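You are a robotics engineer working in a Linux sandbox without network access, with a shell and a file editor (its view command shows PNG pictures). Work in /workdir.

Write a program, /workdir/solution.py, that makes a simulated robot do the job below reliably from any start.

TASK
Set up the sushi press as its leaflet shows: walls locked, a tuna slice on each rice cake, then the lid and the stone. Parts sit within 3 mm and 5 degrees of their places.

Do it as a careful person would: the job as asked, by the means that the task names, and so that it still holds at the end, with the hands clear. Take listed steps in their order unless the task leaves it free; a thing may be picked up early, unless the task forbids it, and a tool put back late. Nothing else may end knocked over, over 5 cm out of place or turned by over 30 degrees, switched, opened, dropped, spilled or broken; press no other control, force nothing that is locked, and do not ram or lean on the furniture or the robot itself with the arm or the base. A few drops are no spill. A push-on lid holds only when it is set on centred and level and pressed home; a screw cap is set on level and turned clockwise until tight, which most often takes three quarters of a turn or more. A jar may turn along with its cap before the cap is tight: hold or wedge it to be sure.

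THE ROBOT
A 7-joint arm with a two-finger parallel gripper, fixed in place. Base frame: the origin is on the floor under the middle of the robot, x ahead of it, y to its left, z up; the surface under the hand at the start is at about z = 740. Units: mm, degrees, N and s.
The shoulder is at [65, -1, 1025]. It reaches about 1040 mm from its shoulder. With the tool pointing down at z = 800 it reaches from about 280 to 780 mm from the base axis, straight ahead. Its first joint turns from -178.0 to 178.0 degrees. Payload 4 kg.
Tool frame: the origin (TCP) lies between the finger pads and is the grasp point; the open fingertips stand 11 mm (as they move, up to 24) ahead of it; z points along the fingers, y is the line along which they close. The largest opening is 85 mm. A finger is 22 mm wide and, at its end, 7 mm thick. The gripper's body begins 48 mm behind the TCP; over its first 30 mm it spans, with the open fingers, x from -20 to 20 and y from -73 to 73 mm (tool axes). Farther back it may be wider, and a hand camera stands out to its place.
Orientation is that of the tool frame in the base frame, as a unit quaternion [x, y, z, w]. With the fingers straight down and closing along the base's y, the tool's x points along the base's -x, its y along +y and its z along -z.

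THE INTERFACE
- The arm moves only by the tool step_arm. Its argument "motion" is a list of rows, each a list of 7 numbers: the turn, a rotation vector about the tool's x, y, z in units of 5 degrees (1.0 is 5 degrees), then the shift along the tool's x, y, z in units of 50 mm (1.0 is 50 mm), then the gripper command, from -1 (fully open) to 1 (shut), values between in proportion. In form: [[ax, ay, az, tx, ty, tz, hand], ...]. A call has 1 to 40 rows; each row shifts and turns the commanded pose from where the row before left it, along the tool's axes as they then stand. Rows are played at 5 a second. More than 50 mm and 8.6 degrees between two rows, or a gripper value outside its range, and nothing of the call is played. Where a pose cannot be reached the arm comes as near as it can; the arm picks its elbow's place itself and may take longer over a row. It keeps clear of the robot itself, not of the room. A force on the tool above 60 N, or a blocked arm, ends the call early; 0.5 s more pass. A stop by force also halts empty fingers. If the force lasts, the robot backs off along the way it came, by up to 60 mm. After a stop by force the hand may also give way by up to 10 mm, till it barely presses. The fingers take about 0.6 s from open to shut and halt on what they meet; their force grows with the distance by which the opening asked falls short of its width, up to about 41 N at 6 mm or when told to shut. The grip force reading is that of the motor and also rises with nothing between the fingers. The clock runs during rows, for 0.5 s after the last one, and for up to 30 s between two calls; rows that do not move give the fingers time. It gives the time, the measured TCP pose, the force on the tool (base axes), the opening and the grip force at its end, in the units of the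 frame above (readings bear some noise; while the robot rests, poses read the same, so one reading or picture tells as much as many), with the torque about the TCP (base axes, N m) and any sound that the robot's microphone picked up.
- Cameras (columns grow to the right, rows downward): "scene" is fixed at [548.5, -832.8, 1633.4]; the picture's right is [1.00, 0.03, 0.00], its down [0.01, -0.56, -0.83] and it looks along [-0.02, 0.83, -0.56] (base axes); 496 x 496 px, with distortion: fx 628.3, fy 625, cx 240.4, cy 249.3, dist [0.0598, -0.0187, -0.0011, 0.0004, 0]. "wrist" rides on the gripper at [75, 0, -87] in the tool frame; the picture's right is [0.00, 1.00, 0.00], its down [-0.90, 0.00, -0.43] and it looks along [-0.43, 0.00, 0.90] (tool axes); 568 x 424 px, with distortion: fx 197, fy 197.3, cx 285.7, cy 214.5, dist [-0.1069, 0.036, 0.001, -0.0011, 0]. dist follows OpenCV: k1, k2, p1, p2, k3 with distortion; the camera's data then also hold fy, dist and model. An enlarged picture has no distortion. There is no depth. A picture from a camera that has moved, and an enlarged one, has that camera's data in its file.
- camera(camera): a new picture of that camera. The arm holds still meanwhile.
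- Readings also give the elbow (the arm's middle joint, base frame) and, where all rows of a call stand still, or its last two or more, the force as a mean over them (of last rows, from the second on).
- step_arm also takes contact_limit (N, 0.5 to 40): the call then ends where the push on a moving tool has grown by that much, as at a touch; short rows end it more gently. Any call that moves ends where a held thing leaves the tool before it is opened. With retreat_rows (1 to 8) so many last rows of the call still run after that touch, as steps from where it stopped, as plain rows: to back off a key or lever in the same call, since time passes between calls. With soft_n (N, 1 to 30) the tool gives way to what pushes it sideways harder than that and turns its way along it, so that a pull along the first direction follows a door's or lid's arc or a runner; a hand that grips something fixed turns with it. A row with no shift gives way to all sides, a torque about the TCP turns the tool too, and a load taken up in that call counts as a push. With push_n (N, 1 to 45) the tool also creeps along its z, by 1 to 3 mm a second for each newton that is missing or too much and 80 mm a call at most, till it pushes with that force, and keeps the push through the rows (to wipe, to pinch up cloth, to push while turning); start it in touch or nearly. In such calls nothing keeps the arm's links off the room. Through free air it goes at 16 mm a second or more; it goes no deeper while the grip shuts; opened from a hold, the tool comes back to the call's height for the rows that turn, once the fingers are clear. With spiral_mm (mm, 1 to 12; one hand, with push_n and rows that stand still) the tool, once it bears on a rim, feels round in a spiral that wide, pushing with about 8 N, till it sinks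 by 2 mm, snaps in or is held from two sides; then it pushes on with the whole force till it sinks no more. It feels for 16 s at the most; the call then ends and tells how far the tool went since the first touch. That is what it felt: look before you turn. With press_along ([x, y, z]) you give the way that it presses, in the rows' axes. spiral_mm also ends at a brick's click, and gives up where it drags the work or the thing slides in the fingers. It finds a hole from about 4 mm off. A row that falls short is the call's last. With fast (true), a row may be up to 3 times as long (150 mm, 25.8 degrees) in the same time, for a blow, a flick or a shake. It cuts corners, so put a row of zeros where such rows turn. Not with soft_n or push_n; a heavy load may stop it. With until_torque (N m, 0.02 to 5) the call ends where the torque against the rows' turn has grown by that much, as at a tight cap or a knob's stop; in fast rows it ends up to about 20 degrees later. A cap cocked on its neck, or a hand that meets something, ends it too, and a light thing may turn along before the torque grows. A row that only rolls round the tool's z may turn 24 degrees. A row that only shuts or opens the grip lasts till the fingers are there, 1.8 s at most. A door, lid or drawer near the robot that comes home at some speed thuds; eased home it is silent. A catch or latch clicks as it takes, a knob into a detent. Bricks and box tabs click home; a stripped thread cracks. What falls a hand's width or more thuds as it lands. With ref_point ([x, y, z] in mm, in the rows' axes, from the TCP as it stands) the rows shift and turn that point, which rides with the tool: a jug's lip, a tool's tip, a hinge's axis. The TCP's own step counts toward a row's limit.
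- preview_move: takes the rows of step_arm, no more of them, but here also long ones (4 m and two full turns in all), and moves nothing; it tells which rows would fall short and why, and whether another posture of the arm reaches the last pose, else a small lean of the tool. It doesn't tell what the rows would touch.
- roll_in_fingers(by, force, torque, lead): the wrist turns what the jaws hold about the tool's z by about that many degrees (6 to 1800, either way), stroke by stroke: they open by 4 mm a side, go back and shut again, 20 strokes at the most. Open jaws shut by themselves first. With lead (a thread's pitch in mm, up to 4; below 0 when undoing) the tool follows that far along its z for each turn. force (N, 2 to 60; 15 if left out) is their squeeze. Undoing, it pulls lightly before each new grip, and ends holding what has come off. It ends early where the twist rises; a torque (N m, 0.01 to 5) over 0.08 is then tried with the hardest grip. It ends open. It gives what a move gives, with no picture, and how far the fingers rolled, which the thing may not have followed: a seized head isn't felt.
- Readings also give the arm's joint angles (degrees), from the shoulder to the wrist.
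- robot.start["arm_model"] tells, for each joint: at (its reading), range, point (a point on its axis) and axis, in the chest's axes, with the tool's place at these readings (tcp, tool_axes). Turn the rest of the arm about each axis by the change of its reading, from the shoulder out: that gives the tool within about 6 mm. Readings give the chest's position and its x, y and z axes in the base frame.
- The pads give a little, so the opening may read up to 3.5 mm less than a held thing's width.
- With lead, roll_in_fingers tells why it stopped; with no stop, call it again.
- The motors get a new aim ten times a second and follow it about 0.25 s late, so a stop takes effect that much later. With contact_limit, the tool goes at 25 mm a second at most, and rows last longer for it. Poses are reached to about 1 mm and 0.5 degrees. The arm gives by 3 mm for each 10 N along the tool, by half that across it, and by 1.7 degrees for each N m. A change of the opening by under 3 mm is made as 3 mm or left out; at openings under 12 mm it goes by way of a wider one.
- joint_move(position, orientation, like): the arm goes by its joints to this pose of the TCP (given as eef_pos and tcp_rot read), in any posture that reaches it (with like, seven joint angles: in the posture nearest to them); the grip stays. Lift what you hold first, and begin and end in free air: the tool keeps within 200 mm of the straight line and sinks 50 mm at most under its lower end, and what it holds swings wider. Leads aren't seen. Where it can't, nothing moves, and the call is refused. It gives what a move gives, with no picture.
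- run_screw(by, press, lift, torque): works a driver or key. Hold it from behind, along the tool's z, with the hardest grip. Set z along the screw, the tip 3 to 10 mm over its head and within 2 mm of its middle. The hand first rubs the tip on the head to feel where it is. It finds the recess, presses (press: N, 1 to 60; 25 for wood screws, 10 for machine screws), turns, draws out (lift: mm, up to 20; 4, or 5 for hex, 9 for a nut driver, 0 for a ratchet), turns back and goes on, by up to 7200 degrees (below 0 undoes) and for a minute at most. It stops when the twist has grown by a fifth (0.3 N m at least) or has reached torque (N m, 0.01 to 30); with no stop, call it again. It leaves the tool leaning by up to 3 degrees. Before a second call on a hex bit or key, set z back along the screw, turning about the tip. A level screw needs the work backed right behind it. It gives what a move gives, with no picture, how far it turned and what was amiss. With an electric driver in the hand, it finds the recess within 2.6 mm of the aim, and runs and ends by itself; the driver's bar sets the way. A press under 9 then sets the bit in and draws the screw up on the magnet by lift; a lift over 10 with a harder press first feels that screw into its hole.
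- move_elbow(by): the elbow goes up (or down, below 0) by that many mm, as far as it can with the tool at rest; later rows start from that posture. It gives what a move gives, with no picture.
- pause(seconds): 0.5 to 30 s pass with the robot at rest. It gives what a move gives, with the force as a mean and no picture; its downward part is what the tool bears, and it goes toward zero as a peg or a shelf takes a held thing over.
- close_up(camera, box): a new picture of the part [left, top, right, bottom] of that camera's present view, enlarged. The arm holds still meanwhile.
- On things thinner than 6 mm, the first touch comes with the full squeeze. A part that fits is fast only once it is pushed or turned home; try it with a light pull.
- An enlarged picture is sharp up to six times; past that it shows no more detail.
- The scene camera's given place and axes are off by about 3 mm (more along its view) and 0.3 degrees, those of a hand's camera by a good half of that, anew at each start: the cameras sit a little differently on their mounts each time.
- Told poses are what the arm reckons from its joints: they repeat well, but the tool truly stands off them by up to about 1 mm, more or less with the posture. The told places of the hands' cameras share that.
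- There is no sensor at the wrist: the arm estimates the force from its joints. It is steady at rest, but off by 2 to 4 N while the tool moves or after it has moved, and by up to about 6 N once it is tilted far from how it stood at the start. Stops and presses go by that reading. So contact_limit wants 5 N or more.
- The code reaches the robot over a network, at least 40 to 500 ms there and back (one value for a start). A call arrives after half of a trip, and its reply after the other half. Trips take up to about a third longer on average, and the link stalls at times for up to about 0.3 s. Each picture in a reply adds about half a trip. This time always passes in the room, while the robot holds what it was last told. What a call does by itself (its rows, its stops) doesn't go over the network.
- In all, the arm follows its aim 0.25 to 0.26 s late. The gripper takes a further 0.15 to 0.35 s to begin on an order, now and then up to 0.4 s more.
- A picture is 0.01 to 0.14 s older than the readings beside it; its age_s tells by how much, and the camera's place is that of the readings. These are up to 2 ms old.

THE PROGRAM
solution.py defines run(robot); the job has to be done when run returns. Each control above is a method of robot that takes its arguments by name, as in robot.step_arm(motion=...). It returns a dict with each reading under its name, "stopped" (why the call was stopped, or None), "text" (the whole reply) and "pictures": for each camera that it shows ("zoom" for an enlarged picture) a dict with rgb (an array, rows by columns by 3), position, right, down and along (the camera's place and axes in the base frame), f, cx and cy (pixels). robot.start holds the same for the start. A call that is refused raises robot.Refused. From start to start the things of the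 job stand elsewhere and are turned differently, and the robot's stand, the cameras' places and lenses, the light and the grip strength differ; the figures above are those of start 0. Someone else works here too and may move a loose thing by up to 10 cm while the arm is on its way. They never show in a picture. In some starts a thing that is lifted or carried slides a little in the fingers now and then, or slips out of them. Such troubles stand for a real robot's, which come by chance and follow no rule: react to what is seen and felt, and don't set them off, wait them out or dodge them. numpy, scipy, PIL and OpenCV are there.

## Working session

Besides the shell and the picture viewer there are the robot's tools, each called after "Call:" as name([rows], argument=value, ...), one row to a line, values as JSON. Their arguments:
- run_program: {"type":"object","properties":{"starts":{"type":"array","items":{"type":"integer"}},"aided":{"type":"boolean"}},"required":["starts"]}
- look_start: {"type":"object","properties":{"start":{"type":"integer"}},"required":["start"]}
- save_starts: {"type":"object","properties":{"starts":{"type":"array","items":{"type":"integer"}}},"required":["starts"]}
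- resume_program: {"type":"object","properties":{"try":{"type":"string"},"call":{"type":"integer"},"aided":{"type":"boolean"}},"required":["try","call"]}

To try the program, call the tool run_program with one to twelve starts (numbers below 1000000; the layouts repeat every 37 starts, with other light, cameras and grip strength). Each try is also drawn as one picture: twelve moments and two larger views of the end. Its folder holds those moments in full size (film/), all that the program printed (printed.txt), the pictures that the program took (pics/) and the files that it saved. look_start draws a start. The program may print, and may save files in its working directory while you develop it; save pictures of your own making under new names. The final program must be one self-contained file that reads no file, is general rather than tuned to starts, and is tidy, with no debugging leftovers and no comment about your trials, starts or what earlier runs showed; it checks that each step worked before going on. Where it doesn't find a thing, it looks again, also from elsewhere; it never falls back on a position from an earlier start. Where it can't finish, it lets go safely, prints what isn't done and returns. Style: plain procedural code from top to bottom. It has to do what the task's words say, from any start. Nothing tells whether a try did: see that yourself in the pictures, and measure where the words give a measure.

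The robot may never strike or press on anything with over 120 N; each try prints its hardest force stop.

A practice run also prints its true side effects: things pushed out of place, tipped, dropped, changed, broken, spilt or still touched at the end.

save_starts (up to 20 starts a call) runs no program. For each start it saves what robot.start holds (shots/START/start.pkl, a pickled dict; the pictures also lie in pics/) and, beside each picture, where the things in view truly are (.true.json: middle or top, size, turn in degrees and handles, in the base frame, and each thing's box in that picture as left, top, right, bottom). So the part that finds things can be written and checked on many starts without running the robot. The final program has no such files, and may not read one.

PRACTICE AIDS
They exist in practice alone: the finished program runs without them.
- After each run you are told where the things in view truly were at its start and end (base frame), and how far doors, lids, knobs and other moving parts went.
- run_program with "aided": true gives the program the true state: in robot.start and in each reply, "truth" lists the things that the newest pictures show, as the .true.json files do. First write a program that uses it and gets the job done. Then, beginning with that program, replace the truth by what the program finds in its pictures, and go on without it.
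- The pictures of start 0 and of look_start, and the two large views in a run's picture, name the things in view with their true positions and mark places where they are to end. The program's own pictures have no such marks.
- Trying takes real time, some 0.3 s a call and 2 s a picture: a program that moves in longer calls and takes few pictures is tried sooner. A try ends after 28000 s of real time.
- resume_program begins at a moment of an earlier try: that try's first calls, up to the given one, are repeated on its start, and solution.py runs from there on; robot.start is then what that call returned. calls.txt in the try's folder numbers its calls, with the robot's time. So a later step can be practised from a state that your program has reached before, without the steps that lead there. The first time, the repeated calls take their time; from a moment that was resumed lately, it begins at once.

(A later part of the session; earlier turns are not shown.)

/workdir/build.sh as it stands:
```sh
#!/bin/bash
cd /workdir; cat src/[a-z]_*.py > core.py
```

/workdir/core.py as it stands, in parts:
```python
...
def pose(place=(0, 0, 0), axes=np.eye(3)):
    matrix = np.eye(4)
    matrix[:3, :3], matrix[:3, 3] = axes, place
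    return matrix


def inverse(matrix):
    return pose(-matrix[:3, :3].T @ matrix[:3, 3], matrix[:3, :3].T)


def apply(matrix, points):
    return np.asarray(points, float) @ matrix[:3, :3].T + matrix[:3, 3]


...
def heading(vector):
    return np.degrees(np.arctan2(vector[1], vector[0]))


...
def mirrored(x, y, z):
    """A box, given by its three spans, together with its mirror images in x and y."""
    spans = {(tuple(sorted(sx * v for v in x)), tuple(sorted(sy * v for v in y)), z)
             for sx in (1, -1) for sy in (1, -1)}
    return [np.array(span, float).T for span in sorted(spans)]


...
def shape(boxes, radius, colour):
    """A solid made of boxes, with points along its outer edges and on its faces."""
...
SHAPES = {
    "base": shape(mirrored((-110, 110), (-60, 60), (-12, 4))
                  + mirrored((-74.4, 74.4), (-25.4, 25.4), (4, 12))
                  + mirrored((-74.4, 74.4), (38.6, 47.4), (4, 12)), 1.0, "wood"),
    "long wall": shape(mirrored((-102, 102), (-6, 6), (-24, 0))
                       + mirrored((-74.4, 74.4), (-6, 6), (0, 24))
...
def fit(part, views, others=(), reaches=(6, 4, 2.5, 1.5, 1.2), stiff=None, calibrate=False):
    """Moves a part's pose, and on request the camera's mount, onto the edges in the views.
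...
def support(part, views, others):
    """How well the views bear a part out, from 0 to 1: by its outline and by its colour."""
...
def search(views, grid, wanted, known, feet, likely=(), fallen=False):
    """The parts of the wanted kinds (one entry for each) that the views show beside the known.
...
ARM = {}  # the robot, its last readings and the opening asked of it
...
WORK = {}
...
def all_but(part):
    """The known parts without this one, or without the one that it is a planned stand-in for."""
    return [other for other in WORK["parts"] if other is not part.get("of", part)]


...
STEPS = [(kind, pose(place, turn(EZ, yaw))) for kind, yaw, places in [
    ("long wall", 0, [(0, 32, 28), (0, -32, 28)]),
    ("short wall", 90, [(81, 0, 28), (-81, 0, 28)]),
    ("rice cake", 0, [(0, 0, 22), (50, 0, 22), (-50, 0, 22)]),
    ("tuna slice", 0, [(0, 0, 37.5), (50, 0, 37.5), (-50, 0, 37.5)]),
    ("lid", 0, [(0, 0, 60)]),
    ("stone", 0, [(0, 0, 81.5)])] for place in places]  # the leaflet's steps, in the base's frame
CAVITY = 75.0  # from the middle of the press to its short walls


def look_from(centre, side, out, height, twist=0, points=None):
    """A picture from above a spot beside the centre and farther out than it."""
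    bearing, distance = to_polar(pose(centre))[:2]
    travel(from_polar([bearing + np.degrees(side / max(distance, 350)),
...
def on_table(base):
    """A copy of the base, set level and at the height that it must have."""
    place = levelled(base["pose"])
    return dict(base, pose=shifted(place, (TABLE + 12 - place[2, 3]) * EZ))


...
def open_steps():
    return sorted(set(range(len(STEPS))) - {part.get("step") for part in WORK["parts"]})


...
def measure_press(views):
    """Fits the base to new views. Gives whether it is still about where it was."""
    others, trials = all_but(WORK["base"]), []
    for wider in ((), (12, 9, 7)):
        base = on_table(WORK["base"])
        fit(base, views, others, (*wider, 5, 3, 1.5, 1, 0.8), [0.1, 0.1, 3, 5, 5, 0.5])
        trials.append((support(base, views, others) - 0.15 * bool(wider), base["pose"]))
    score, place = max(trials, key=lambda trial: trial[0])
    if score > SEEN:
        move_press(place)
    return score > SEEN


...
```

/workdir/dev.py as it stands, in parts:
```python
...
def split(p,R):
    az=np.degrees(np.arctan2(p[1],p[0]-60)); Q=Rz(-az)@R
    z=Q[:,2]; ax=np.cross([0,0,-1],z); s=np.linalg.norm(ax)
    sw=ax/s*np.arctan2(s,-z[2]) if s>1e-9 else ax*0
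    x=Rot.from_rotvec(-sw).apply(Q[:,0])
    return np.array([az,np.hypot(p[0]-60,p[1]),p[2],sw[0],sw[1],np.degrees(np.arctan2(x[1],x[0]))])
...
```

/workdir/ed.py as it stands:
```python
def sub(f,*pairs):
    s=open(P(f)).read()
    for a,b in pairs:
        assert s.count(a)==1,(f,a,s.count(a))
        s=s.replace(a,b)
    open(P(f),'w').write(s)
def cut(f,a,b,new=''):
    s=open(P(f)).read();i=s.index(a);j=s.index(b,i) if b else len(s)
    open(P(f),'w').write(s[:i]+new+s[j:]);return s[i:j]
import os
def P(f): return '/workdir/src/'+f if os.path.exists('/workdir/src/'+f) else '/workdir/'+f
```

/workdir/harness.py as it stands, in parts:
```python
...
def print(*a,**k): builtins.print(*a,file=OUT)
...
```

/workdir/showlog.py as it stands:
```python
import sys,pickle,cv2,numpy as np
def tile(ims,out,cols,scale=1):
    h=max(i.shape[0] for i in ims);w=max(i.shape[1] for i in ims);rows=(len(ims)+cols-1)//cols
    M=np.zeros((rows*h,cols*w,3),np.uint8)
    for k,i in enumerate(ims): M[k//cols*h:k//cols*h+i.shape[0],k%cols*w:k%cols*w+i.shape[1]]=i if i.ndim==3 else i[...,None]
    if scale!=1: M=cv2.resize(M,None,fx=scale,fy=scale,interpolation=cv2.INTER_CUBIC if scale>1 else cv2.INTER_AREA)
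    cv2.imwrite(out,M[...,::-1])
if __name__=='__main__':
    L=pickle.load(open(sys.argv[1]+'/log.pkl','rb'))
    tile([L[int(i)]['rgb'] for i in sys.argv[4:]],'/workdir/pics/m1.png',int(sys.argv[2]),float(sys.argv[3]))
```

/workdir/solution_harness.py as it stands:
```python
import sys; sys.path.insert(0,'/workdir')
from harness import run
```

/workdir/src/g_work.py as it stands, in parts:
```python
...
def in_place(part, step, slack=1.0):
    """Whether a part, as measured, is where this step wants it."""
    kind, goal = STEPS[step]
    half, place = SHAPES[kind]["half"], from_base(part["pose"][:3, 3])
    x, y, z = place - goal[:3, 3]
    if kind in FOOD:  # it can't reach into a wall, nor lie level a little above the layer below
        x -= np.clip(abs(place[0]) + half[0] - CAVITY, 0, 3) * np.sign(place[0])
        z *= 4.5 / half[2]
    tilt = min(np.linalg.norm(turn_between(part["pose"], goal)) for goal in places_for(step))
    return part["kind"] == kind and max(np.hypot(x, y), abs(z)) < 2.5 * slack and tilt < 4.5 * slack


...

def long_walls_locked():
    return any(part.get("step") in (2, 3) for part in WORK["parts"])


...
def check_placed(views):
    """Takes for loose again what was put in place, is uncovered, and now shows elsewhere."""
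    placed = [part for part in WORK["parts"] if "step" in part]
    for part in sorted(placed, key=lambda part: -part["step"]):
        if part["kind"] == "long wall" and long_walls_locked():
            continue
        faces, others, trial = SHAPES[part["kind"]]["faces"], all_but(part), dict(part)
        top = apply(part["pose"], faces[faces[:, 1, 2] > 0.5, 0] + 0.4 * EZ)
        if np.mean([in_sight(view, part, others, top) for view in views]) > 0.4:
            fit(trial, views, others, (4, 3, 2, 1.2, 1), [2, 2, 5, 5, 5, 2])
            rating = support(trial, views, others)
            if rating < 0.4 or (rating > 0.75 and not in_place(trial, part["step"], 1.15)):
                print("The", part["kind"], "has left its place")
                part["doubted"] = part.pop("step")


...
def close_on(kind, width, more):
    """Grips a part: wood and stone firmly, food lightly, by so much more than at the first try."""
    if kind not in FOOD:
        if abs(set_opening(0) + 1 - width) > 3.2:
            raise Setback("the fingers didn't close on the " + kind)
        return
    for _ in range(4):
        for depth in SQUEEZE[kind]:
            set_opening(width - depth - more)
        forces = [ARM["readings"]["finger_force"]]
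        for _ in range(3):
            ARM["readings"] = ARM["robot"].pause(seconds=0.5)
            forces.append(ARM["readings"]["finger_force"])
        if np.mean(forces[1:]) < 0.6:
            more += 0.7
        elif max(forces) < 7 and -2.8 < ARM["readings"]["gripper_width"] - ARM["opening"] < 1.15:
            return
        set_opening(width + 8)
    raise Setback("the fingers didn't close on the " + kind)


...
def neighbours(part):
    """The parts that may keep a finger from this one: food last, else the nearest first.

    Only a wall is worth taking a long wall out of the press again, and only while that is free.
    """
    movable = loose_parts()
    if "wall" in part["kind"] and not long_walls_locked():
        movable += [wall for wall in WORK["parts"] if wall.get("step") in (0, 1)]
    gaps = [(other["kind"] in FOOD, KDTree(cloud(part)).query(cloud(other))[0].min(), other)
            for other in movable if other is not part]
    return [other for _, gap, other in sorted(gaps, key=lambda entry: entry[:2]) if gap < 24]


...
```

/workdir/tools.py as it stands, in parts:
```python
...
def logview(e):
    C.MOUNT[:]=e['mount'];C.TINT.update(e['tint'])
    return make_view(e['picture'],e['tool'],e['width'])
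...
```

```bash
cd /workdir && grep -E "Trying|CHAOS|SITS|left|Stopped|DRAG|WAYOUT|NUDGE|missing|plan|press" runs/039_start126/log.txt | cut -c1-150 | head -44; echo; awk '/CHAOS/{c++} c>=6' runs/039_start132/log.txt | cut -c1-190 | head -100
```

```text
[  38.3] missing []
[  97.2] plan True cpu 0.7 cost 2.7 lack 0.7 width 12 open 30 release 24 lift 0.0 grip [-0.   0.  26.5] from [ 67. 626. 800.   0.   0.  63.] to [ 40. 
[ 114.2]   press True [479.86 345.34 752.06] yaw 126.85 tilt 0.01 s0.95
[ 132.5]   press True [479.53 345.27 751.95] yaw 127.03 tilt 0.00 s0.96
[ 132.5] SITS 0 long wall True rel [-0.19 31.7  29.22] rot [ 0.02 -0.12 -0.09] s0.98 
[ 139.6] plan True cpu 0.0 cost 2.7 lack 0.7 width 12 open 30 release 24 lift 0.0 grip [-0.   0.  26.5] from [ 66. 667. 799.   0.   0.  65.] to [ 39. 
[ 157.7] CHAOS drop long wall [ -0.58 -32.13  95.09]
Trying again: the held thing left the tool
[ 175.1]   press True [479.66 345.34 752.05] yaw 127.30 tilt 0.00 s0.91
[ 175.1] missing []
[ 192.1] plan True cpu 0.5 cost 2.5 lack 0.7 width 12 open 30 release 24 lift 0.0 grip [-0.   0.  26.5] from [ 64. 560. 800.   0.   0.  66.] to [ 48. 
[ 209.9] CHAOS drop short wall [169.75  18.67  95.78]
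Trying again: the held thing left the tool
[ 225.9]   press True [479.45 345.23 751.9 ] yaw 127.26 tilt 0.00 s0.94
[ 225.9] missing []
[ 248.2] plan False cpu 4.7 cost 15.4 lack 7.8 width 12 open 17 release 24 lift 0.0 grip [28.   0.  26.5] from [ 60. 539. 792. -31. -22.  27.] to [ 48
[ 248.2] WAYOUT [  -2.86 -119.97    0.  ]
[ 272.1] DRAG
Trying again: the short wall had to be drawn clear
[ 282.6]   press False [479.45 345.23 751.9 ] yaw 127.26 tilt 0.00 s0.17
[ 282.6] missing []
[ 293.6] plan True cpu 0.0 cost 2.4 lack 0.7 width 12 open 30 release 24 lift 0.0 grip [-0.   0.  26.5] from [ 71. 508. 800.   0.  -0. -39.] to [ 42. 
[ 309.1]   press True [496.22 291.91 752.16] yaw 145.75 tilt 0.01 s0.91
[ 324.8]   press True [495.98 291.41 751.81] yaw 145.81 tilt 0.01 s0.94
[ 324.8] SITS 2 short wall True rel [81.41 -0.41 29.41] rot [  0.11   0.06 -89.9 ] s0.95 
[ 329.7] plan None cpu 3.2 None
[ 329.7] WAYOUT [-39.56 -21.44   0.  ]
[ 345.9] DRAG
Trying again: the short wall had to be drawn clear
[ 357.1]   press True [495.53 291.63 751.91] yaw 145.78 tilt 0.01 s0.96
[ 357.1] missing []
[ 365.7] plan False cpu 1.5 cost 33.6 lack 0.7 width 48 open 66 release 60 lift 0.0 grip [-25.33  19.63   0.  ] from [ 52. 430. 767. -11.  28.  22.] t
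[ 403.7] plan False cpu 0.3 cost 13.7 lack 0.7 width 12 open 30 release 24 lift 0.0 grip [-13.1   0.   27.1] from [ 49. 665. 804. -44.  -9. 101.] to [
[ 422.0] CHAOS drop short wall [  87.84 -176.55  122.11]
Trying again: the held thing left the tool
[ 441.6] missing []
[ 457.1] plan False cpu 1.1 cost 32.7 lack 0.7 width 48 open 66 release 60 lift 0.0 grip [ 4.49 18.49  0.  ] from [  52.  698.  765.   42.  -15. -110.
[ 498.9] plan False cpu 0.2 cost 13.8 lack 0.7 width 12 open 30 release 24 lift 0.0 grip [13.1  0.  27.1] from [  44.  664.  805.   44.  -11. -104.] t
[ 537.9] plan True cpu 0.0 cost 2.4 lack 0.7 width 12 open 30 release 24 lift 0.0 grip [-0.   0.  26.5] from [ 46. 672. 792.   0.   0.  14.] to [ 26. 
[ 550.7]   press True [495.63 291.26 752.  ] yaw 146.03 tilt 0.00 s0.91
[ 566.5]   press True [495.35 291.62 751.99] yaw 145.84 tilt 0.00 s0.97
[ 566.5] SITS 3 short wall True rel [-81.16  -0.48  29.07] rot [-0.23  0.05 90.15] s0.96 
[ 571.3] plan True cpu 0.4 cost 3.5 lack 1.0 width 47 open 59 release 59 lift 0.0 grip [ 0.   -2.62 19.93] from [ 21. 597. 773.   0.   1. -57.] to [ 3
Trying again: the rice cake isn't where it was

[ 875.7] CHAOS drop stone [ -8.3   58.5  117.59]
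[ 876.9]   opening 54.0 -> 54.5 0.1
[ 878.1]   opening 0.0 -> 0.0 34.1
[ 878.1] STILL False
Trying again: the held thing left the tool
[ 878.1] STILL False
[ 879.3]   opening 14.0 -> 14.0 0.0
[ 891.2]   press True [ 533.66 -107.32  752.02] yaw 18.33 tilt 0.00 s0.82
The short wall has left its place
[ 891.2] look_near [505.54 -52.18 869.47] cpu 5
       base [ 533.66 -107.32  752.02] yaw 18.33 tilt 0.00 s0.92
       stone [449.71  19.6  762.6 ] yaw 59.97 tilt 0.51 s0.88
       short wall [611.85 -84.8  779.81] yaw 107.19 tilt 0.71 s0.94
[ 891.2] missing []
[ 900.0] inspect short wall True [611.63 -84.36 781.09] yaw 107.11 tilt 0.00 s0.93
[ 900.0] plan False cpu 9.2 cost 30.3 lack 8.9 width 12 open 17 release 24 lift 0.0 grip [-52.09   0.    41.72] from [-13. 583. 823.  26.  15. 120.] to [  9. 543. 806.  -5. -30.  -9.]
[ 920.4]   feel short 0.77 side [-0.77  0.81 -0.31] F [1.0, 0.6, 0.7] 
[ 920.4]   hover [611.89 -83.84 781.07] yaw 107.24 tilt 0.00 s0.93  joints [-33.  68. -25.  45.  -1.  88. 126.]
[ 921.6]   opening 0 -> 12.0 44.7
[ 929.3]   in hand True s0.94  slid(tool) [-0.49 -0.11  0.29] [ 0.01 -0.29 -0.1 ] w 12.0 f 44.9 joints [ 21.  36.  11. 117.  -6.  -2.  -7.]
[ 934.2]   feel short 15.06 side [ -0.44   0.8  -15.04] F [0.0, 0.6, -1.6] stopped in row 4: the force on the tool changed by as much as was asked; the commanded pose now lies on the row's l
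[ 935.4]   opening 24 -> 23.6 0.0
[ 941.8] inspect short wall True [648.63  86.17 763.56] yaw -0.28 tilt 0.00 s0.97
[ 941.8] plan False cpu 6.8 cost 12.8 lack 0.7 width 12 open 30 release 24 lift 0.0 grip [-0.   0.  26.5] from [  8. 595. 790.  -0.   0.  -9.] to [  8. 595. 790.  -0.  -0.  -8.]
[ 957.2]   feel short -0.27 side [-0.7   0.26  0.27] F [1.0, -0.3, 0.7] 
[ 957.2]   hover [648.8   86.96 763.57] yaw -0.29 tilt 0.01 s0.92  joints [ 13.  53.  10.  71. -10.  57.  -2.]
[ 958.4]   opening 0 -> 12.0 45.1
[ 959.6]   in hand True s0.94  slid(tool) [ 0.11  0.11 -0.86] [ 0.01 -0.23  0.1 ] w 12.0 f 44.8 joints [13. 52. 10. 71. -9. 58. -3.]
[ 964.6]   feel short 14.73 side [ -0.53   0.08 -14.73] F [0.4, -0.6, 0.8] stopped in row 5: the force on the tool changed by as much as was asked; the commanded pose now lies on the row's l
[ 965.9]   opening 24 -> 23.6 0.0
[ 971.2] inspect short wall True [646.83  86.38 763.79] yaw -0.33 tilt 0.00 s0.97
[ 971.2] plan False cpu 6.9 cost 12.8 lack 0.7 width 12 open 30 release 24 lift 0.0 grip [-0.   0.  26.5] from [  8. 593. 790.  -0.   0.  -9.] to [  8. 595. 790.  -0.  -0.  -8.]
[ 984.8]   feel short -0.70 side [-0.71 -0.24  0.7 ] F [1.0, -0.2, 0.8] 
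[ 984.8]   hover [647.19  87.26 763.8 ] yaw -0.31 tilt 0.01 s0.95  joints [12. 53.  8. 72. -8. 55. -4.]
[ 986.0]   opening 0 -> 12.0 45.1
[ 988.0]   in hand True s0.94  slid(tool) [ 0.53 -0.11 -0.6 ] [-0.08 -0.24 -0.05] w 12.0 f 44.7 joints [12. 52.  8. 71. -7. 58. -3.]
[ 993.1]   feel short 14.42 side [ -0.75  -0.68 -14.4 ] F [-1.1, 1.7, -0.5] stopped in row 4: the force on the tool changed by as much as was asked; the commanded pose now lies on the row's 
[ 994.3]   opening 24 -> 23.6 0.1
[ 999.7] inspect short wall True [647.89  87.61 763.59] yaw -0.21 tilt 0.00 s0.96
[ 999.7] plan False cpu 6.2 cost 12.8 lack 0.7 width 12 open 30 release 24 lift 0.0 grip [-0.   0.  26.5] from [  8. 594. 790.  -0.   0.  -9.] to [  8. 595. 790.  -0.  -0.  -8.]
[1014.3]   feel short 0.10 side [-0.46  0.71 -0.09] F [0.2, 0.5, 1.3] 
[1014.3]   hover [647.84  87.61 763.61] yaw -0.29 tilt 0.01 s0.95  joints [12. 53.  8. 72. -7. 56. -4.]
[1015.5]   opening 0 -> 12.0 44.7
[1017.8]   in hand True s0.93  slid(tool) [ 0.31  0.04 -0.27] [ 0.06 -0.04  0.  ] w 12.0 f 44.8 joints [12. 52.  8. 71. -7. 58. -3.]
[1023.0]   feel short 13.89 side [ -0.88   0.12 -13.88] F [0.9, 0.1, 0.0] stopped in row 5: the force on the tool changed by as much as was asked; the commanded pose now lies on the row's li
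[1024.2]   opening 24 -> 23.6 0.1
[1029.4] inspect short wall True [647.45  87.08 763.56] yaw -0.31 tilt 0.00 s0.97
[1029.4] plan False cpu 6.5 cost 12.8 lack 0.7 width 12 open 30 release 24 lift 0.0 grip [-0.   0.  26.5] from [  8. 594. 790.  -0.   0.  -9.] to [  8. 595. 790.  -0.  -0.  -8.]
[1042.0]   feel short -0.07 side [-0.63  0.02  0.07] F [0.9, 1.4, 0.3] 
[1042.0]   hover [647.57  87.61 763.57] yaw -0.31 tilt 0.01 s0.95  joints [12. 53.  8. 72. -8. 56. -3.]
[1043.3]   opening 0 -> 12.0 44.6
[1045.3]   in hand True s0.94  slid(tool) [ 0.2   0.16 -0.58] [ 0.07 -0.18  0.09] w 12.0 f 44.9 joints [12. 52.  8. 71. -7. 58. -4.]
[1050.2]   feel short 14.04 side [ -0.07  -0.35 -14.05] F [0.1, 0.5, 0.7] stopped in row 4: the force on the tool changed by as much as was asked; the commanded pose now lies on the row's li
[1051.4]   opening 24 -> 23.6 0.1
[1056.8] inspect short wall True [647.99  87.11 764.12] yaw 0.09 tilt 0.00 s0.97
[1056.8] plan False cpu 5.9 cost 12.8 lack 0.7 width 12 open 30 release 24 lift 0.0 grip [-0.   0.  26.5] from [  8. 594. 791.  -0.   0.  -8.] to [  8. 595. 790.  -0.  -0.  -8.]
[1068.1]   feel short -0.13 side [-0.04  0.41  0.13] F [0.2, -0.1, 1.1] 
[1068.1]   hover [648.06  87.91 764.13] yaw 0.09 tilt 0.01 s0.95  joints [12. 53.  7. 71. -7. 56. -4.]
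[1069.3]   opening 0 -> 12.0 44.7
[1070.5]   in hand True s0.94  slid(tool) [ 0.32  0.2  -0.27] [ 0.08 -0.03  0.13] w 12.0 f 44.8 joints [12. 52.  7. 71. -6. 58. -4.]
[1075.4]   feel short 14.51 side [ -0.61  -0.4  -14.5 ] F [0.9, 1.5, -0.4] stopped in row 4: the force on the tool changed by as much as was asked; the commanded pose now lies on the row's l
[1076.6]   opening 24 -> 23.6 0.0
[1082.1] inspect short wall True [648.13  87.53 763.95] yaw 0.11 tilt 0.00 s0.94
[1082.1] plan False cpu 6.6 cost 12.8 lack 0.7 width 12 open 30 release 24 lift 0.0 grip [-0.   0.  26.5] from [  8. 595. 790.  -0.   0.  -8.] to [  8. 595. 790.  -0.  -0.  -8.]
[1093.9]   feel short 0.44 side [ 0.42  0.37 -0.44] F [2.2, 0.0, 0.8] 
[1093.9]   hover [648.62  88.26 763.96] yaw 0.16 tilt 0.01 s0.95  joints [12. 53.  6. 72. -6. 56. -4.]
[1095.3]   opening 0 -> 12.0 44.9
[1096.5]   in hand True s0.94  slid(tool) [-0.14  0.03 -0.71] [ 0.06 -0.33  0.01] w 12.0 f 44.6 joints [12. 52.  6. 71. -6. 57. -4.]
[1101.6]   feel short 14.46 side [ -0.36   0.32 -14.48] F [-0.6, 0.7, -0.6] stopped in row 5: the force on the tool changed by as much as was asked; the commanded pose now lies on the row's 
[1102.8]   opening 24 -> 23.6 0.1
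[1108.1] inspect short wall True [648.19  86.64 764.2 ] yaw -0.36 tilt 0.00 s0.97
[1108.1] plan False cpu 6.6 cost 12.8 lack 0.7 width 12 open 30 release 24 lift 0.0 grip [-0.   0.  26.5] from [  8. 595. 791.  -0.   0.  -9.] to [  8. 595. 790.  -0.  -0.  -8.]
[1123.1]   feel short -0.72 side [-0.07 -0.34  0.72] F [0.7, 0.4, 0.6] 
[1123.1]   hover [648.32  87.56 764.22] yaw -0.28 tilt 0.01 s0.95  joints [11. 53.  5. 72. -6. 56. -5.]
[1124.4]   opening 0 -> 12.0 44.9
[1125.5]   in hand True s0.94  slid(tool) [ 0.01  0.11 -0.67] [ 0.05 -0.49  0.06] w 12.0 f 44.8 joints [12. 52.  6. 71. -5. 57. -5.]
[1130.5]   feel short 15.16 side [ -0.67  -0.61 -15.19] F [1.5, -0.5, -0.7] stopped in row 4: the force on the tool changed by as much as was asked; the commanded pose now lies on the row's 
[1131.5]   opening 24 -> 23.6 0.1
[1136.7] inspect short wall True [648.46  87.92 764.38] yaw -0.26 tilt 0.00 s0.96
[1136.7] plan False cpu 4.4 cost 12.8 lack 0.7 width 12 open 30 release 24 lift 0.0 grip [-0.   0.  26.5] from [  8. 595. 791.  -0.   0.  -9.] to [  8. 595. 790.  -0.  -0.  -8.]
[1148.0]   feel short -1.00 side [0.07 0.26 1.  ] F [0.8, 0.8, 0.5] 
[1148.0]   hover [648.87  88.46 764.4 ] yaw -0.20 tilt 0.01 s0.95  joints [11. 53.  5. 72. -5. 55. -5.]
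[1149.2]   opening 0 -> 12.0 44.6
[1151.2]   in hand True s0.94  slid(tool) [ 0.48  0.08 -0.16] [0.06 0.1  0.03] w 12.0 f 44.7 joints [11. 52.  5. 72. -5. 56. -5.]
[1154.3]   feel short 15.06 side [  0.07  -0.13 -15.06] F [1.1, -0.6, -0.1] stopped in row 3: the force on the tool changed by as much as was asked; the commanded pose now lies on the row's 
[1155.5]   opening 24 -> 23.6 0.0
[1160.9] inspect short wall True [647.67  87.67 764.54] yaw -0.22 tilt 0.00 s0.97
[1160.9] plan False cpu 4.6 cost 12.8 lack 0.7 width 12 open 30 release 24 lift 0.0 grip [-0.   0.  26.5] from [  8. 594. 791.  -0.   0.  -9.] to [  8. 595. 790.  -0.  -0.  -8.]
[1172.9]   feel short -0.06 side [ 0.2  -0.5   0.06] F [0.9, 0.5, -0.6] 
[1172.9]   hover [647.8   88.19 764.56] yaw -0.20 tilt 0.01 s0.95  joints [11. 53.  5. 72. -4. 55. -6.]
[1174.3]   opening 0 -> 12.0 44.5
[1176.3]   in hand True s0.94  slid(tool) [-0.16 -0.15  0.12] [-0.08 -0.27 -0.09] w 12.0 f 44.5 joints [10. 52.  5. 71. -4. 58. -5.]
[1181.2]   feel short 14.33 side [ -1.     0.37 -14.34] F [-1.3, 0.7, -0.1] stopped in row 5: the force on the tool changed by as much as was asked; the commanded pose now lies on the row's 
[1182.2]   opening 24 -> 23.6 0.1
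[1187.5] inspect short wall True [649.22  86.58 763.84] yaw -0.69 tilt 0.00 s0.96
[1187.5] plan False cpu 4.5 cost 12.8 lack 0.7 width 12 open 30 release 24 lift 0.0 grip [-0.   0.  26.5] from [  8. 596. 790.  -0.   0.  -9.] to [  8. 595. 790.  -0.  -0.  -8.]
[1197.3]   feel short 0.14 side [-0.6   0.17 -0.15] F [0.1, 0.9, -0.1] 
[1197.3]   hover [649.3   87.07 763.85] yaw -0.72 tilt 0.01 s0.95  joints [10. 53.  4. 71. -4. 56. -7.]
[1198.5]   opening 0 -> 12.0 45.0
[1200.5]   in hand True s0.94  slid(tool) [ 0.22  0.19 -0.67] [ 0.02 -0.15  0.14] w 12.0 f 44.2 joints [10. 52.  4. 71. -4. 58. -6.]
```

```bash
cd /workdir && awk '/CHAOS drop tuna/{c++} c>=1' runs/039_start131/log.txt | grep -v "^       \(base\|stone\|lid\)" | cut -c1-175 | head -120
```

```text
[ 619.0] CHAOS drop tuna slice [-164.25 -213.42   76.67]
[ 620.3]   opening 53.3 -> 53.3 0.0
[ 621.4]   opening 44.55 -> 45.3 0.1
[ 621.4]   in hand False s0.00  slid(tool) [0. 0. 0.] [0. 0. 0.] w 45.3 f 0.1 joints [ 12.  53.  13.  61. -11.  68. -43.]
[ 621.4] STILL False
Trying again: the held thing left the tool
[ 621.4]   in hand False s0.00  slid(tool) [0. 0. 0.] [0. 0. 0.] w 45.3 f 0.1 joints [ 12.  53.  13.  61. -11.  68. -43.]
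[ 621.4] STILL False
[ 623.7]   opening 59.3 -> 60.1 0.1
[ 635.5] look_near [677.62  69.64 829.03] cpu 3
       tuna slice [629.01  17.35 749.99] yaw 46.95 tilt 0.64 s0.99
       tuna slice [726.99 122.03 750.11] yaw 137.09 tilt 2.00 s0.97
       tuna slice [677.57  70.17 750.52] yaw 140.17 tilt 0.87 s0.97
[ 635.5] missing []
[ 643.9] inspect tuna slice True [676.86  70.26 750.76] yaw 140.31 tilt 0.00 s0.97
[ 643.9] plan True cpu 0.2 cost 3.2 lack 0.7 width 46 open 64 release 58 lift 0.3 grip [ 0.    0.   18.34] from [  6. 621. 769.  -0.   0.  44.] to [ 32. 510. 808.  -0.   0. -4
[ 651.6]   feel short 0.48 side [ 0.73  0.25 -0.48] F [0.9, 0.4, 2.7] 
[ 651.6]   hover [677.43  69.75 750.78] yaw 140.34 tilt 0.00 s0.94  joints [ 3. 58. -8. 65.  8. 57. 39.]
[ 653.9]   opening 44.15 -> 45.0 2.8
[ 657.4]   GRIP tuna 44.1 45.3 3.2
[ 662.0]   in hand False s0.00  slid(tool) [0. 0. 0.] [0. 0. 0.] w 44.0 f 0.1 joints [ 33.  39.   6.  88.  -5.  52. -32.]
[ 662.0] STILL False
Trying again: stopped in row 14: the held thing left the tool; the commanded pose is now the measured one
[ 662.0]   in hand False s0.00  slid(tool) [0. 0. 0.] [0. 0. 0.] w 44.0 f 0.1 joints [ 33.  39.   6.  88.  -5.  52. -32.]
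[ 662.0] STILL False
[ 664.5]   opening 58.0 -> 58.0 0.1
[ 675.9]   press True [494.33 267.91 752.05] yaw 80.09 tilt 0.00 s0.91
[ 675.9] look_near [508.42 259.39 829.18] cpu 5
       tuna slice [629.01  17.35 749.99] yaw 46.95 tilt 0.64 s0.99
       tuna slice [726.99 122.03 750.11] yaw 137.09 tilt 2.00 s0.97
       tuna slice [587.3  225.93 745.53] yaw 143.47 tilt 0.34 s0.98
[ 675.9] missing []
[ 685.2] inspect tuna slice True [586.77 225.3  746.61] yaw 143.46 tilt 0.00 s0.97
[ 685.2] plan True cpu 0.4 cost 3.7 lack 0.7 width 46 open 64 release 58 lift 1.7 grip [-2.38  0.   18.08] from [ 23. 574. 765.   6.   4. -59.] to [ 31. 512. 809.   5.   6. -4
[ 692.2]   feel short -1.01 side [ 0.12 -0.02  1.  ] F [1.5, 1.5, 1.0] 
[ 692.2]   hover [587.   225.   746.62] yaw 143.43 tilt 0.00 s0.94  joints [ 23.  56.   8.  72. -15.  58. -47.]
[ 693.5]   opening 43.75 -> 45.0 2.6
[ 698.2]   opening 54.0 -> 53.6 0.2
[ 699.5]   opening 43.75 -> 45.0 3.1
[ 704.0]   opening 54.0 -> 54.2 0.1
[ 705.2]   opening 43.75 -> 45.0 3.6
[ 710.0]   opening 54.0 -> 54.2 0.1
[ 711.2]   opening 43.75 -> 45.0 3.8
[ 716.0]   opening 54.0 -> 54.2 0.0
Trying again: the fingers didn't close on the tuna slice
[ 726.0]   press True [494.57 267.52 751.94] yaw 80.38 tilt 0.00 s0.79
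[ 726.0] look_near [587.   225.   746.62] cpu 4
       tuna slice [629.01  17.35 749.99] yaw 46.95 tilt 0.64 s0.99
       tuna slice [726.99 122.03 750.11] yaw 137.09 tilt 2.00 s0.97
       tuna slice [586.95 225.24 746.89] yaw 54.07 tilt 3.92 s0.98
[ 726.0] missing []
[ 733.4] inspect tuna slice True [587.17 225.03 746.85] yaw 53.51 tilt 0.00 s0.97
[ 733.4] plan True cpu 0.6 cost 4.3 lack 0.7 width 46 open 64 release 58 lift 1.8 grip [ 0.   -2.38 18.08] from [ 23. 574. 765.   6.   4. 121.] to [ 32. 509. 809.  -5.  -6. -4
[ 745.6]   feel short 0.26 side [ 0.07  0.03 -0.27] F [1.3, 1.1, 0.0] 
[ 745.6]   hover [587.16 225.15 746.85] yaw 53.55 tilt 0.00 s0.94  joints [  4.  61. -34.  71.  27.  61. 106.]
[ 747.5]   opening 43.75 -> 43.7 0.0
[ 751.0]   GRIP tuna 43.8 44.0 1.2
[ 759.1]   in hand True s0.80  slid(tool) [-0.07  0.08  0.1 ] [0.2  0.25 0.18] w 44.0 f 1.8 joints [ 41.  37.  10.  97.  -1.  42. -42.]
[ 759.1]   press True [494.2  267.46 752.02] yaw 80.34 tilt 0.00 s0.92
[ 764.7]   feel short -1.06 side [0.45 0.02 1.05] F [1.5, 0.1, 1.2] 
[ 768.7]   opening 58.0 -> 58.0 0.1
[ 775.3]   press True [494.29 267.48 752.02] yaw 80.34 tilt 0.00 s0.87
[ 775.3] SITS 7 tuna slice True rel [-0.82  0.59 37.36] rot [  -0.25    0.11 -179.79] s0.97 
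[ 781.4] inspect tuna slice True [726.55 121.7  750.93] yaw 136.91 tilt 0.00 s0.97
[ 781.4] plan True cpu 0.7 cost 4.2 lack 0.7 width 46 open 64 release 58 lift 20.2 grip [ 0.    0.   18.34] from [ 10. 678. 769.  -0.   0.  37.] to [ 36. 544. 828.   0.  -0. -
[ 789.4]   feel short -0.28 side [-0.41  0.43  0.28] F [1.1, 1.4, 1.9] 
[ 789.4]   hover [727.29 121.63 750.94] yaw 136.96 tilt 0.00 s0.94  joints [ 8. 67. -6. 44.  6. 69. 34.]
[ 790.7]   opening 44.55 -> 45.3 1.5
[ 794.2]   GRIP tuna 44.5 45.3 1.9
[ 799.1]   in hand True s0.93  slid(tool) [0.39 0.12 0.21] [ 0.12  0.33 -0.07] w 45.3 f 1.5 joints [ 40.  43.   7.  82.  -6.  55. -41.]
[ 799.1]   press True [493.79 267.66 752.01] yaw 80.30 tilt 0.00 s0.82
[ 803.8]   feel short 0.39 side [ 0.12  0.34 -0.35] F [1.2, 0.2, 0.9] 
[ 808.3]   opening 58.0 -> 58.0 0.1
[ 814.7]   press True [494.94 267.21 751.94] yaw 80.40 tilt 0.00 s0.82
[ 814.7] SITS 8 tuna slice False rel [50.95  3.48 38.58] rot [-0.08  0.3   0.56] s0.98 
Trying again: the tuna slice doesn't sit right
[ 823.1]   press True [494.25 267.64 751.95] yaw 80.32 tilt 0.00 s0.86
[ 823.1] look_near [500.   318.03 790.53] cpu 2
       tuna slice [629.01  17.35 749.99] yaw 46.95 tilt 0.64 s0.99
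       tuna slice [500.48 318.11 790.38] yaw 171.08 tilt 0.81 s0.98
[ 823.1] missing []
[ 829.6] inspect tuna slice True [499.96 317.84 790.5 ] yaw 171.06 tilt 0.00 s0.97
[ 829.6] plan None cpu 1.6 None
[ 829.6] NUDGE rel [50.45  2.8  38.55] rot [ 0.   -0.   90.74] 
[ 838.9]   feel short 0.72 side [ 0.26  0.84 -0.81] F [1.1, 0.9, 2.5] 
[ 839.7]   feel short 0.33 side [ 0.42 -0.59 -0.41] F [-0.6, 0.9, 3.0] 
Trying again: the tuna slice had to be pushed along
[ 850.1]   press True [494.75 267.7  752.01] yaw 79.98 tilt 0.00 s0.84
[ 850.1] look_near [499.96 317.84 790.5 ] cpu 2
       tuna slice [629.01  17.35 749.99] yaw 46.95 tilt 0.64 s0.99
       tuna slice [502.72 318.79 790.33] yaw 81.14 tilt 0.78 s0.97
[ 850.1] missing []
[ 855.7] inspect tuna slice True [502.59 318.33 790.63] yaw 80.94 tilt 0.00 s0.97
[ 860.8] inspect tuna slice True [627.92  16.86 750.39] yaw 46.87 tilt 0.00 s0.97
[ 860.8] plan True cpu 0.5 cost 4.2 lack 0.7 width 46 open 64 release 58 lift 20.4 grip [ 0.    0.   18.34] from [  2. 568. 769.   0.   0. -45.] to [ 27. 479. 828.   0.   0. -
[ 870.5]   feel short -0.75 side [0.08 0.37 0.75] F [0.9, 0.3, 1.3] 
[ 870.5]   hover [627.78  16.77 750.42] yaw 46.87 tilt 0.00 s0.94  joints [  9.  52.  15.  80. -16.  50. -33.]
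[ 871.7]   opening 44.55 -> 45.3 1.3
[ 875.2]   GRIP tuna 44.5 45.3 1.7
[ 879.3] CHAOS drop tuna slice [-61.3  -17.43  75.81]
[ 880.5]   opening 53.3 -> 53.3 0.0
[ 881.8]   opening 44.55 -> 44.3 0.1
[ 881.8]   in hand True s0.75  slid(tool) [ 1.37 -0.04 13.23] [-0.12  0.34 -0.05] w 44.3 f 0.1 joints [ 30.  37.   8.  95.  -7.  49. -32.]
[ 881.8] STILL True
[ 884.6]   in hand False s0.06  slid(tool) [0. 0. 0.] [0. 0. 0.] w 44.3 f 0.0 joints [ 32.  35.   8.  96.  -6.  50. -32.]
Trying again: the tuna slice doesn't show in the fingers
[ 884.6]   in hand False s0.05  slid(tool) [0. 0. 0.] [0. 0. 0.] w 44.3 f 0.0 joints [ 32.  35.   8.  96.  -6.  50. -32.]
[ 884.6] STILL False
[ 890.2]   feel short 0.14 side [-0.09  0.93 -0.19] F [1.6, 0.6, 3.0] 
[ 891.4]   opening 58.0 -> 58.3 0.0
[ 902.0]   press True [493.88 267.2  752.02] yaw 80.14 tilt 0.00 s0.92
[ 902.0] look_near [671.5  330.2  746.68] cpu 4
       tuna slice [504.31 205.95 823.37] yaw -70.81 tilt 47.20 s0.90
[ 902.0] missing []
[ 910.7] inspect tuna slice False [503.24 205.18 823.04] yaw -70.50 tilt 48.45 s0.55
Trying again: the tuna slice isn't where it was
[ 919.2]   press True [494.43 267.86 751.88] yaw 80.38 tilt 0.00 s0.86
[ 919.2] look_near [503.24 205.18 823.04] cpu 2
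       tuna slice [499.95 205.84 810.39] yaw 77.11 tilt 0.43 s0.98
[ 919.2] missing []
```

```bash
cd /workdir && export OMP_NUM_THREADS=1 OPENBLAS_NUM_THREADS=1 && python3 - <<'EOF'
from ed import *
sub('g_work.py',('''        if part["kind"] == "long wall" and long_walls_locked():
            continue
''','''        if is_placed({"long wall": "short wall", "short wall": "lid"}.get(part["kind"])):
            continue  # that holds it in place
'''),
('''def long_walls_locked():
    return any(part.get("step") in (2, 3) for part in WORK["parts"])
''','''def is_placed(kind):
    return any(part["kind"] == kind and "step" in part for part in WORK["parts"])
'''),
('not long_walls_locked()','not is_placed("short wall")'),
('''        z *= 4.5 / half[2]
''','''        z *= 4.5 / half[2]
    if kind == "short wall":  # when it is down, its notches centre it
        y /= 2
'''),
('''        if np.mean(forces[1:]) < 0.6:
            more += 0.7
        elif max(forces) < 7 and -2.8 < ARM["readings"]["gripper_width"] - ARM["opening"] < 1.15:
            return
''','''        excess = ARM["readings"]["gripper_width"] - ARM["opening"]
        if np.mean(forces[1:]) < 0.6:
            more += 0.7
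        elif max(forces) < 7 and -2.8 < excess < 1.15 + more:
            return
'''))
EOF
./build.sh; cat t17.py; python3 - <<'EOF'
import glob,re,numpy as np,collections
R=collections.defaultdict(list)
for f in glob.glob('/workdir/runs/03[5-9]*/log.txt'):
    last=None
    for l in open(f):
        m=re.search(r'press True \[(.*?)\] yaw (\S+) .* s(\S+)',l)
        if m: prev,last=last,(np.array(m[1].split(),float),float(m[2]),float(m[3]))
        m=re.search(r'SITS (\d+) .*? (True|False) rel \[(.*?)\]',l)
        if m and prev:
            k=int(m[1]);p=np.array(m[3].split(),float);a=np.radians(last[1]);d=prev[0]-last[0]
            R[k].append([*p,d[0]*np.cos(a)+d[1]*np.sin(a),-d[0]*np.sin(a)+d[1]*np.cos(a),prev[1]-last[1],prev[2],m[2]=='True'])
np.set_printoptions(suppress=True,precision=2,linewidth=160)
for k in sorted(R):
    a=np.array(R[k]);print(k,len(a),'ok',a[:,-1].sum(),'mean',a[:,:3].mean(0),'sd',a[:,:3].std(0),'put-sits sd',a[:,3:6].std(0),'corr y %.2f'%np.corrcoef(a[:,1],a[:,4])[0,1],'max|y| %.1f'%abs(a[:,1]).max())
EOF
```

```text
import glob,re,numpy as np,sys
np.set_printoptions(suppress=True,precision=2,linewidth=200)
R={}
for f in sorted(glob.glob('runs/0[23]*_start*/log.txt')):
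    if int(f[5:8])<int(sys.argv[1]): continue
    for l in open(f):
        m=re.search(r'SITS (\d+) (.*?) (True|False) rel \[(.*?)\] rot \[(.*?)\] s([\d.]+)(?: TRUE-fit \[(.*?)\])?',l)
        if m:
            rel=np.array(m[4].split(),float);rot=np.array(m[5].split(),float)
            R.setdefault(int(m[1]),[]).append((f[5:16],m[3],rel,rot,float(m[6]),m[7]))
for s in sorted(R):
    a=np.array([r[2] for r in R[s] if r[1]=='True'])
    print(s,len(R[s]),'false',sum(r[1]=='False' for r in R[s]),'mean',a.mean(0),'sd',a.std(0),'min',a.min(0),'max',a.max(0),'smin %.2f'%min(r[4] for r in R[s] if r[1]=='True'))
    for r in R[s]:
        if r[1]=='False': print('     ',*r)
0 37 ok 37.0 mean [-0.05 32.06 28.77] sd [0.43 0.33 0.44] put-sits sd [0.28 0.35 0.12] corr y -0.03 max|y| 33.3
1 34 ok 34.0 mean [  0.16 -31.96  28.74] sd [0.57 0.32 0.31] put-sits sd [0.21 0.34 0.14] corr y 0.20 max|y| 32.6
2 36 ok 35.0 mean [81.39 -0.04 28.91] sd [0.23 0.58 0.34] put-sits sd [0.37 0.45 0.13] corr y 0.37 max|y| 1.1
3 35 ok 35.0 mean [-81.43   0.12  28.84] sd [0.39 0.54 0.31] put-sits sd [0.29 0.56 0.15] corr y 0.57 max|y| 1.1
4 34 ok 34.0 mean [ 0.03 -0.1  22.73] sd [0.42 0.81 0.56] put-sits sd [0.25 0.59 0.16] corr y 0.72 max|y| 2.3
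5 34 ok 33.0 mean [49.75 -0.33 22.59] sd [0.73 0.7  0.47] put-sits sd [0.55 0.47 0.09] corr y 0.80 max|y| 2.6
6 31 ok 31.0 mean [-50.45  -0.07  22.47] sd [0.68 0.69 0.42] put-sits sd [0.52 0.53 0.1 ] corr y 0.62 max|y| 1.6
7 30 ok 30.0 mean [-0.05 -0.02 38.29] sd [0.45 0.76 0.37] put-sits sd [0.26 0.62 0.16] corr y 0.61 max|y| 2.1
8 30 ok 29.0 mean [50.09  0.17 38.39] sd [0.89 0.97 0.3 ] put-sits sd [0.51 0.53 0.07] corr y 0.67 max|y| 3.5
9 30 ok 29.0 mean [-50.35   0.02  38.22] sd [0.9  0.78 0.34] put-sits sd [0.45 0.48 0.13] corr y 0.57 max|y| 2.3
10 30 ok 30.0 mean [-0.06 -0.47 60.36] sd [0.36 0.79 0.35] put-sits sd [0.21 0.71 0.11] corr y 0.79 max|y| 1.8
11 29 ok 29.0 mean [ 0.11 -0.01 82.36] sd [0.69 0.47 0.4 ] put-sits sd [0.18 0.16 0.05] corr y 0.39 max|y| 0.9
```

```bash
cd /workdir && export OMP_NUM_THREADS=1 OPENBLAS_NUM_THREADS=1 && cat > t24.py <<'EOF'
"""base alone against base + walls as one shape, on logged put and sits views with all walls on"""
from tools import *
import glob
SHAPES['press']=shape(list(SHAPES['base']['boxes'])+mirrored((-102,102),(26,38),(4,28))+mirrored((-74.4,74.4),(26,38),(28,52))+mirrored((87.6,102),(26,38),(28,52))
  +mirrored((75,87),(-50,50),(28,52))+mirrored((75,87),(-25.4,25.4),(4,28))+mirrored((75,87),(38.6,50),(4,28)),.7,'wood')
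out=[]
for d in sorted(sum((glob.glob('runs/%s*/log.pkl'%p) for p in sys.argv[1:]),[])):
    L=pickle.load(open(d,'rb'));rows=[];ref=None
    for i,e in enumerate(L):
        if e['tag']!='sits' or L[i-1]['tag']!='put' or 'after' not in L[i-1] or 'after' not in L[i+2]: continue
        if sum('wall' in p['kind'] and 'step' in p for p in e['parts'])<4: continue
        row=[]
        for es in ([L[i-1]],L[i:i+3]):
            views=[logview(x) for x in es];parts=es[-1]['after']['parts']
            b=[p for p in es[0]['parts'] if p['kind']=='base'][0]
            if ref is None: ref=b['pose']
            for kind in ('base','press'):
                others=[p for p in parts if p['kind']!='base' and (kind=='base' or 'wall' not in p['kind'])]
                t=dict(on_table(b),kind=kind);fit(t,views,others,(5,3,1.5,1,.8),[0.1,0.1,3,5,5,0.5])
                T=inverse(ref)@t['pose'];row.append([*T[:3,3],heading(T[:,0]),support(t,views,others)])
        rows.append(row)
    a=np.array(rows)
    if len(a)<6: continue
    dev=a[...,:4]-np.median(a[:,2:,:4],axis=(0,1));out.append(np.concatenate([dev,a[...,4:]],-1))
a=np.concatenate(out);pickle.dump(out,open('/tmp/t24.pkl','wb'))
for k,n in enumerate(('put base','put press','sits base','sits press')):
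    print(n,'rms',np.sqrt((a[:,k,:4]**2).mean(0)),'p98',np.percentile(abs(a[:,k,:4]),98,axis=0),'support',np.percentile(a[:,k,4],[0,2,10,50]))
print('put-sits base',(a[:,0]-a[:,2])[:,:4].std(0),'press',(a[:,1]-a[:,3])[:,:4].std(0),'sits base-press',(a[:,2]-a[:,3])[:,:4].mean(0),(a[:,2]-a[:,3])[:,:4].std(0),len(a))
EOF
time python3 t24.py 035 036 037
```

```text
put base rms [0.46 0.53 0.07 0.12] p98 [1.39 1.24 0.15 0.43] support [0.68 0.75 0.79 0.9 ]
put press rms [0.33 0.31 0.09 0.12] p98 [0.75 0.69 0.2  0.29] support [0.73 0.81 0.87 0.92]
sits base rms [0.19 0.19 0.09 0.06] p98 [0.5  0.5  0.2  0.16] support [0.79 0.8  0.86 0.92]
sits press rms [0.22 0.16 0.15 0.08] p98 [0.78 0.38 0.33 0.2 ] support [0.85 0.86 0.88 0.92]
put-sits base [0.42 0.48 0.08 0.12] press [0.34 0.25 0.11 0.11] sits base-press [ 0.09 -0.06 -0.17  0.03] [0.28 0.2  0.12 0.11] 168
real	1m5.877s
user	1m4.193s
sys	0m1.312s
```

```bash
cd /workdir && export OMP_NUM_THREADS=1 OPENBLAS_NUM_THREADS=1 && python3 - <<'EOF'
from ed import *
sub('g_work.py',('''CAVITY = 75.0  # from the middle of the press to its short walls
''','''CAVITY = 75.0  # from the middle of the press to its short walls
# The base and its four walls as one solid.
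SHAPES["press"] = shape([np.sort(apply(place, box), axis=0)
                         for kind, place in [("base", pose())] + STEPS[:4]
                         for box in SHAPES[kind]["boxes"]], 0.7, "wood")
'''),
('''    """Fits the base to new views. Gives whether it is still about where it was."""
    others, trials = all_but(WORK["base"]), []
    for wider in ((), (12, 9, 7)):
        base = on_table(WORK["base"])
''','''    """Fits the base, with its walls once all are on, to new views. Gives whether it is there."""
    kind, others, trials = "base", all_but(WORK["base"]), []
    if min(open_steps(), default=4) >= 4:
        kind, others = "press", [part for part in others if "wall" not in part["kind"]]
    for wider in ((), (12, 9, 7)):
        base = dict(on_table(WORK["base"]), kind=kind)
'''))
EOF
./build.sh; awk 'length>100' core.py | wc -l; python3 -c "
from tools import *
print(len(SHAPES['press']['boxes']),len(SHAPES['press']['edges']),len(SHAPES['base']['edges']),SHAPES['press']['half'])"; cp solution_harness.py solution.py; cp core.py backup_v7.py
```

```text
0
20 1346 630 [110.  60.  52.]
```

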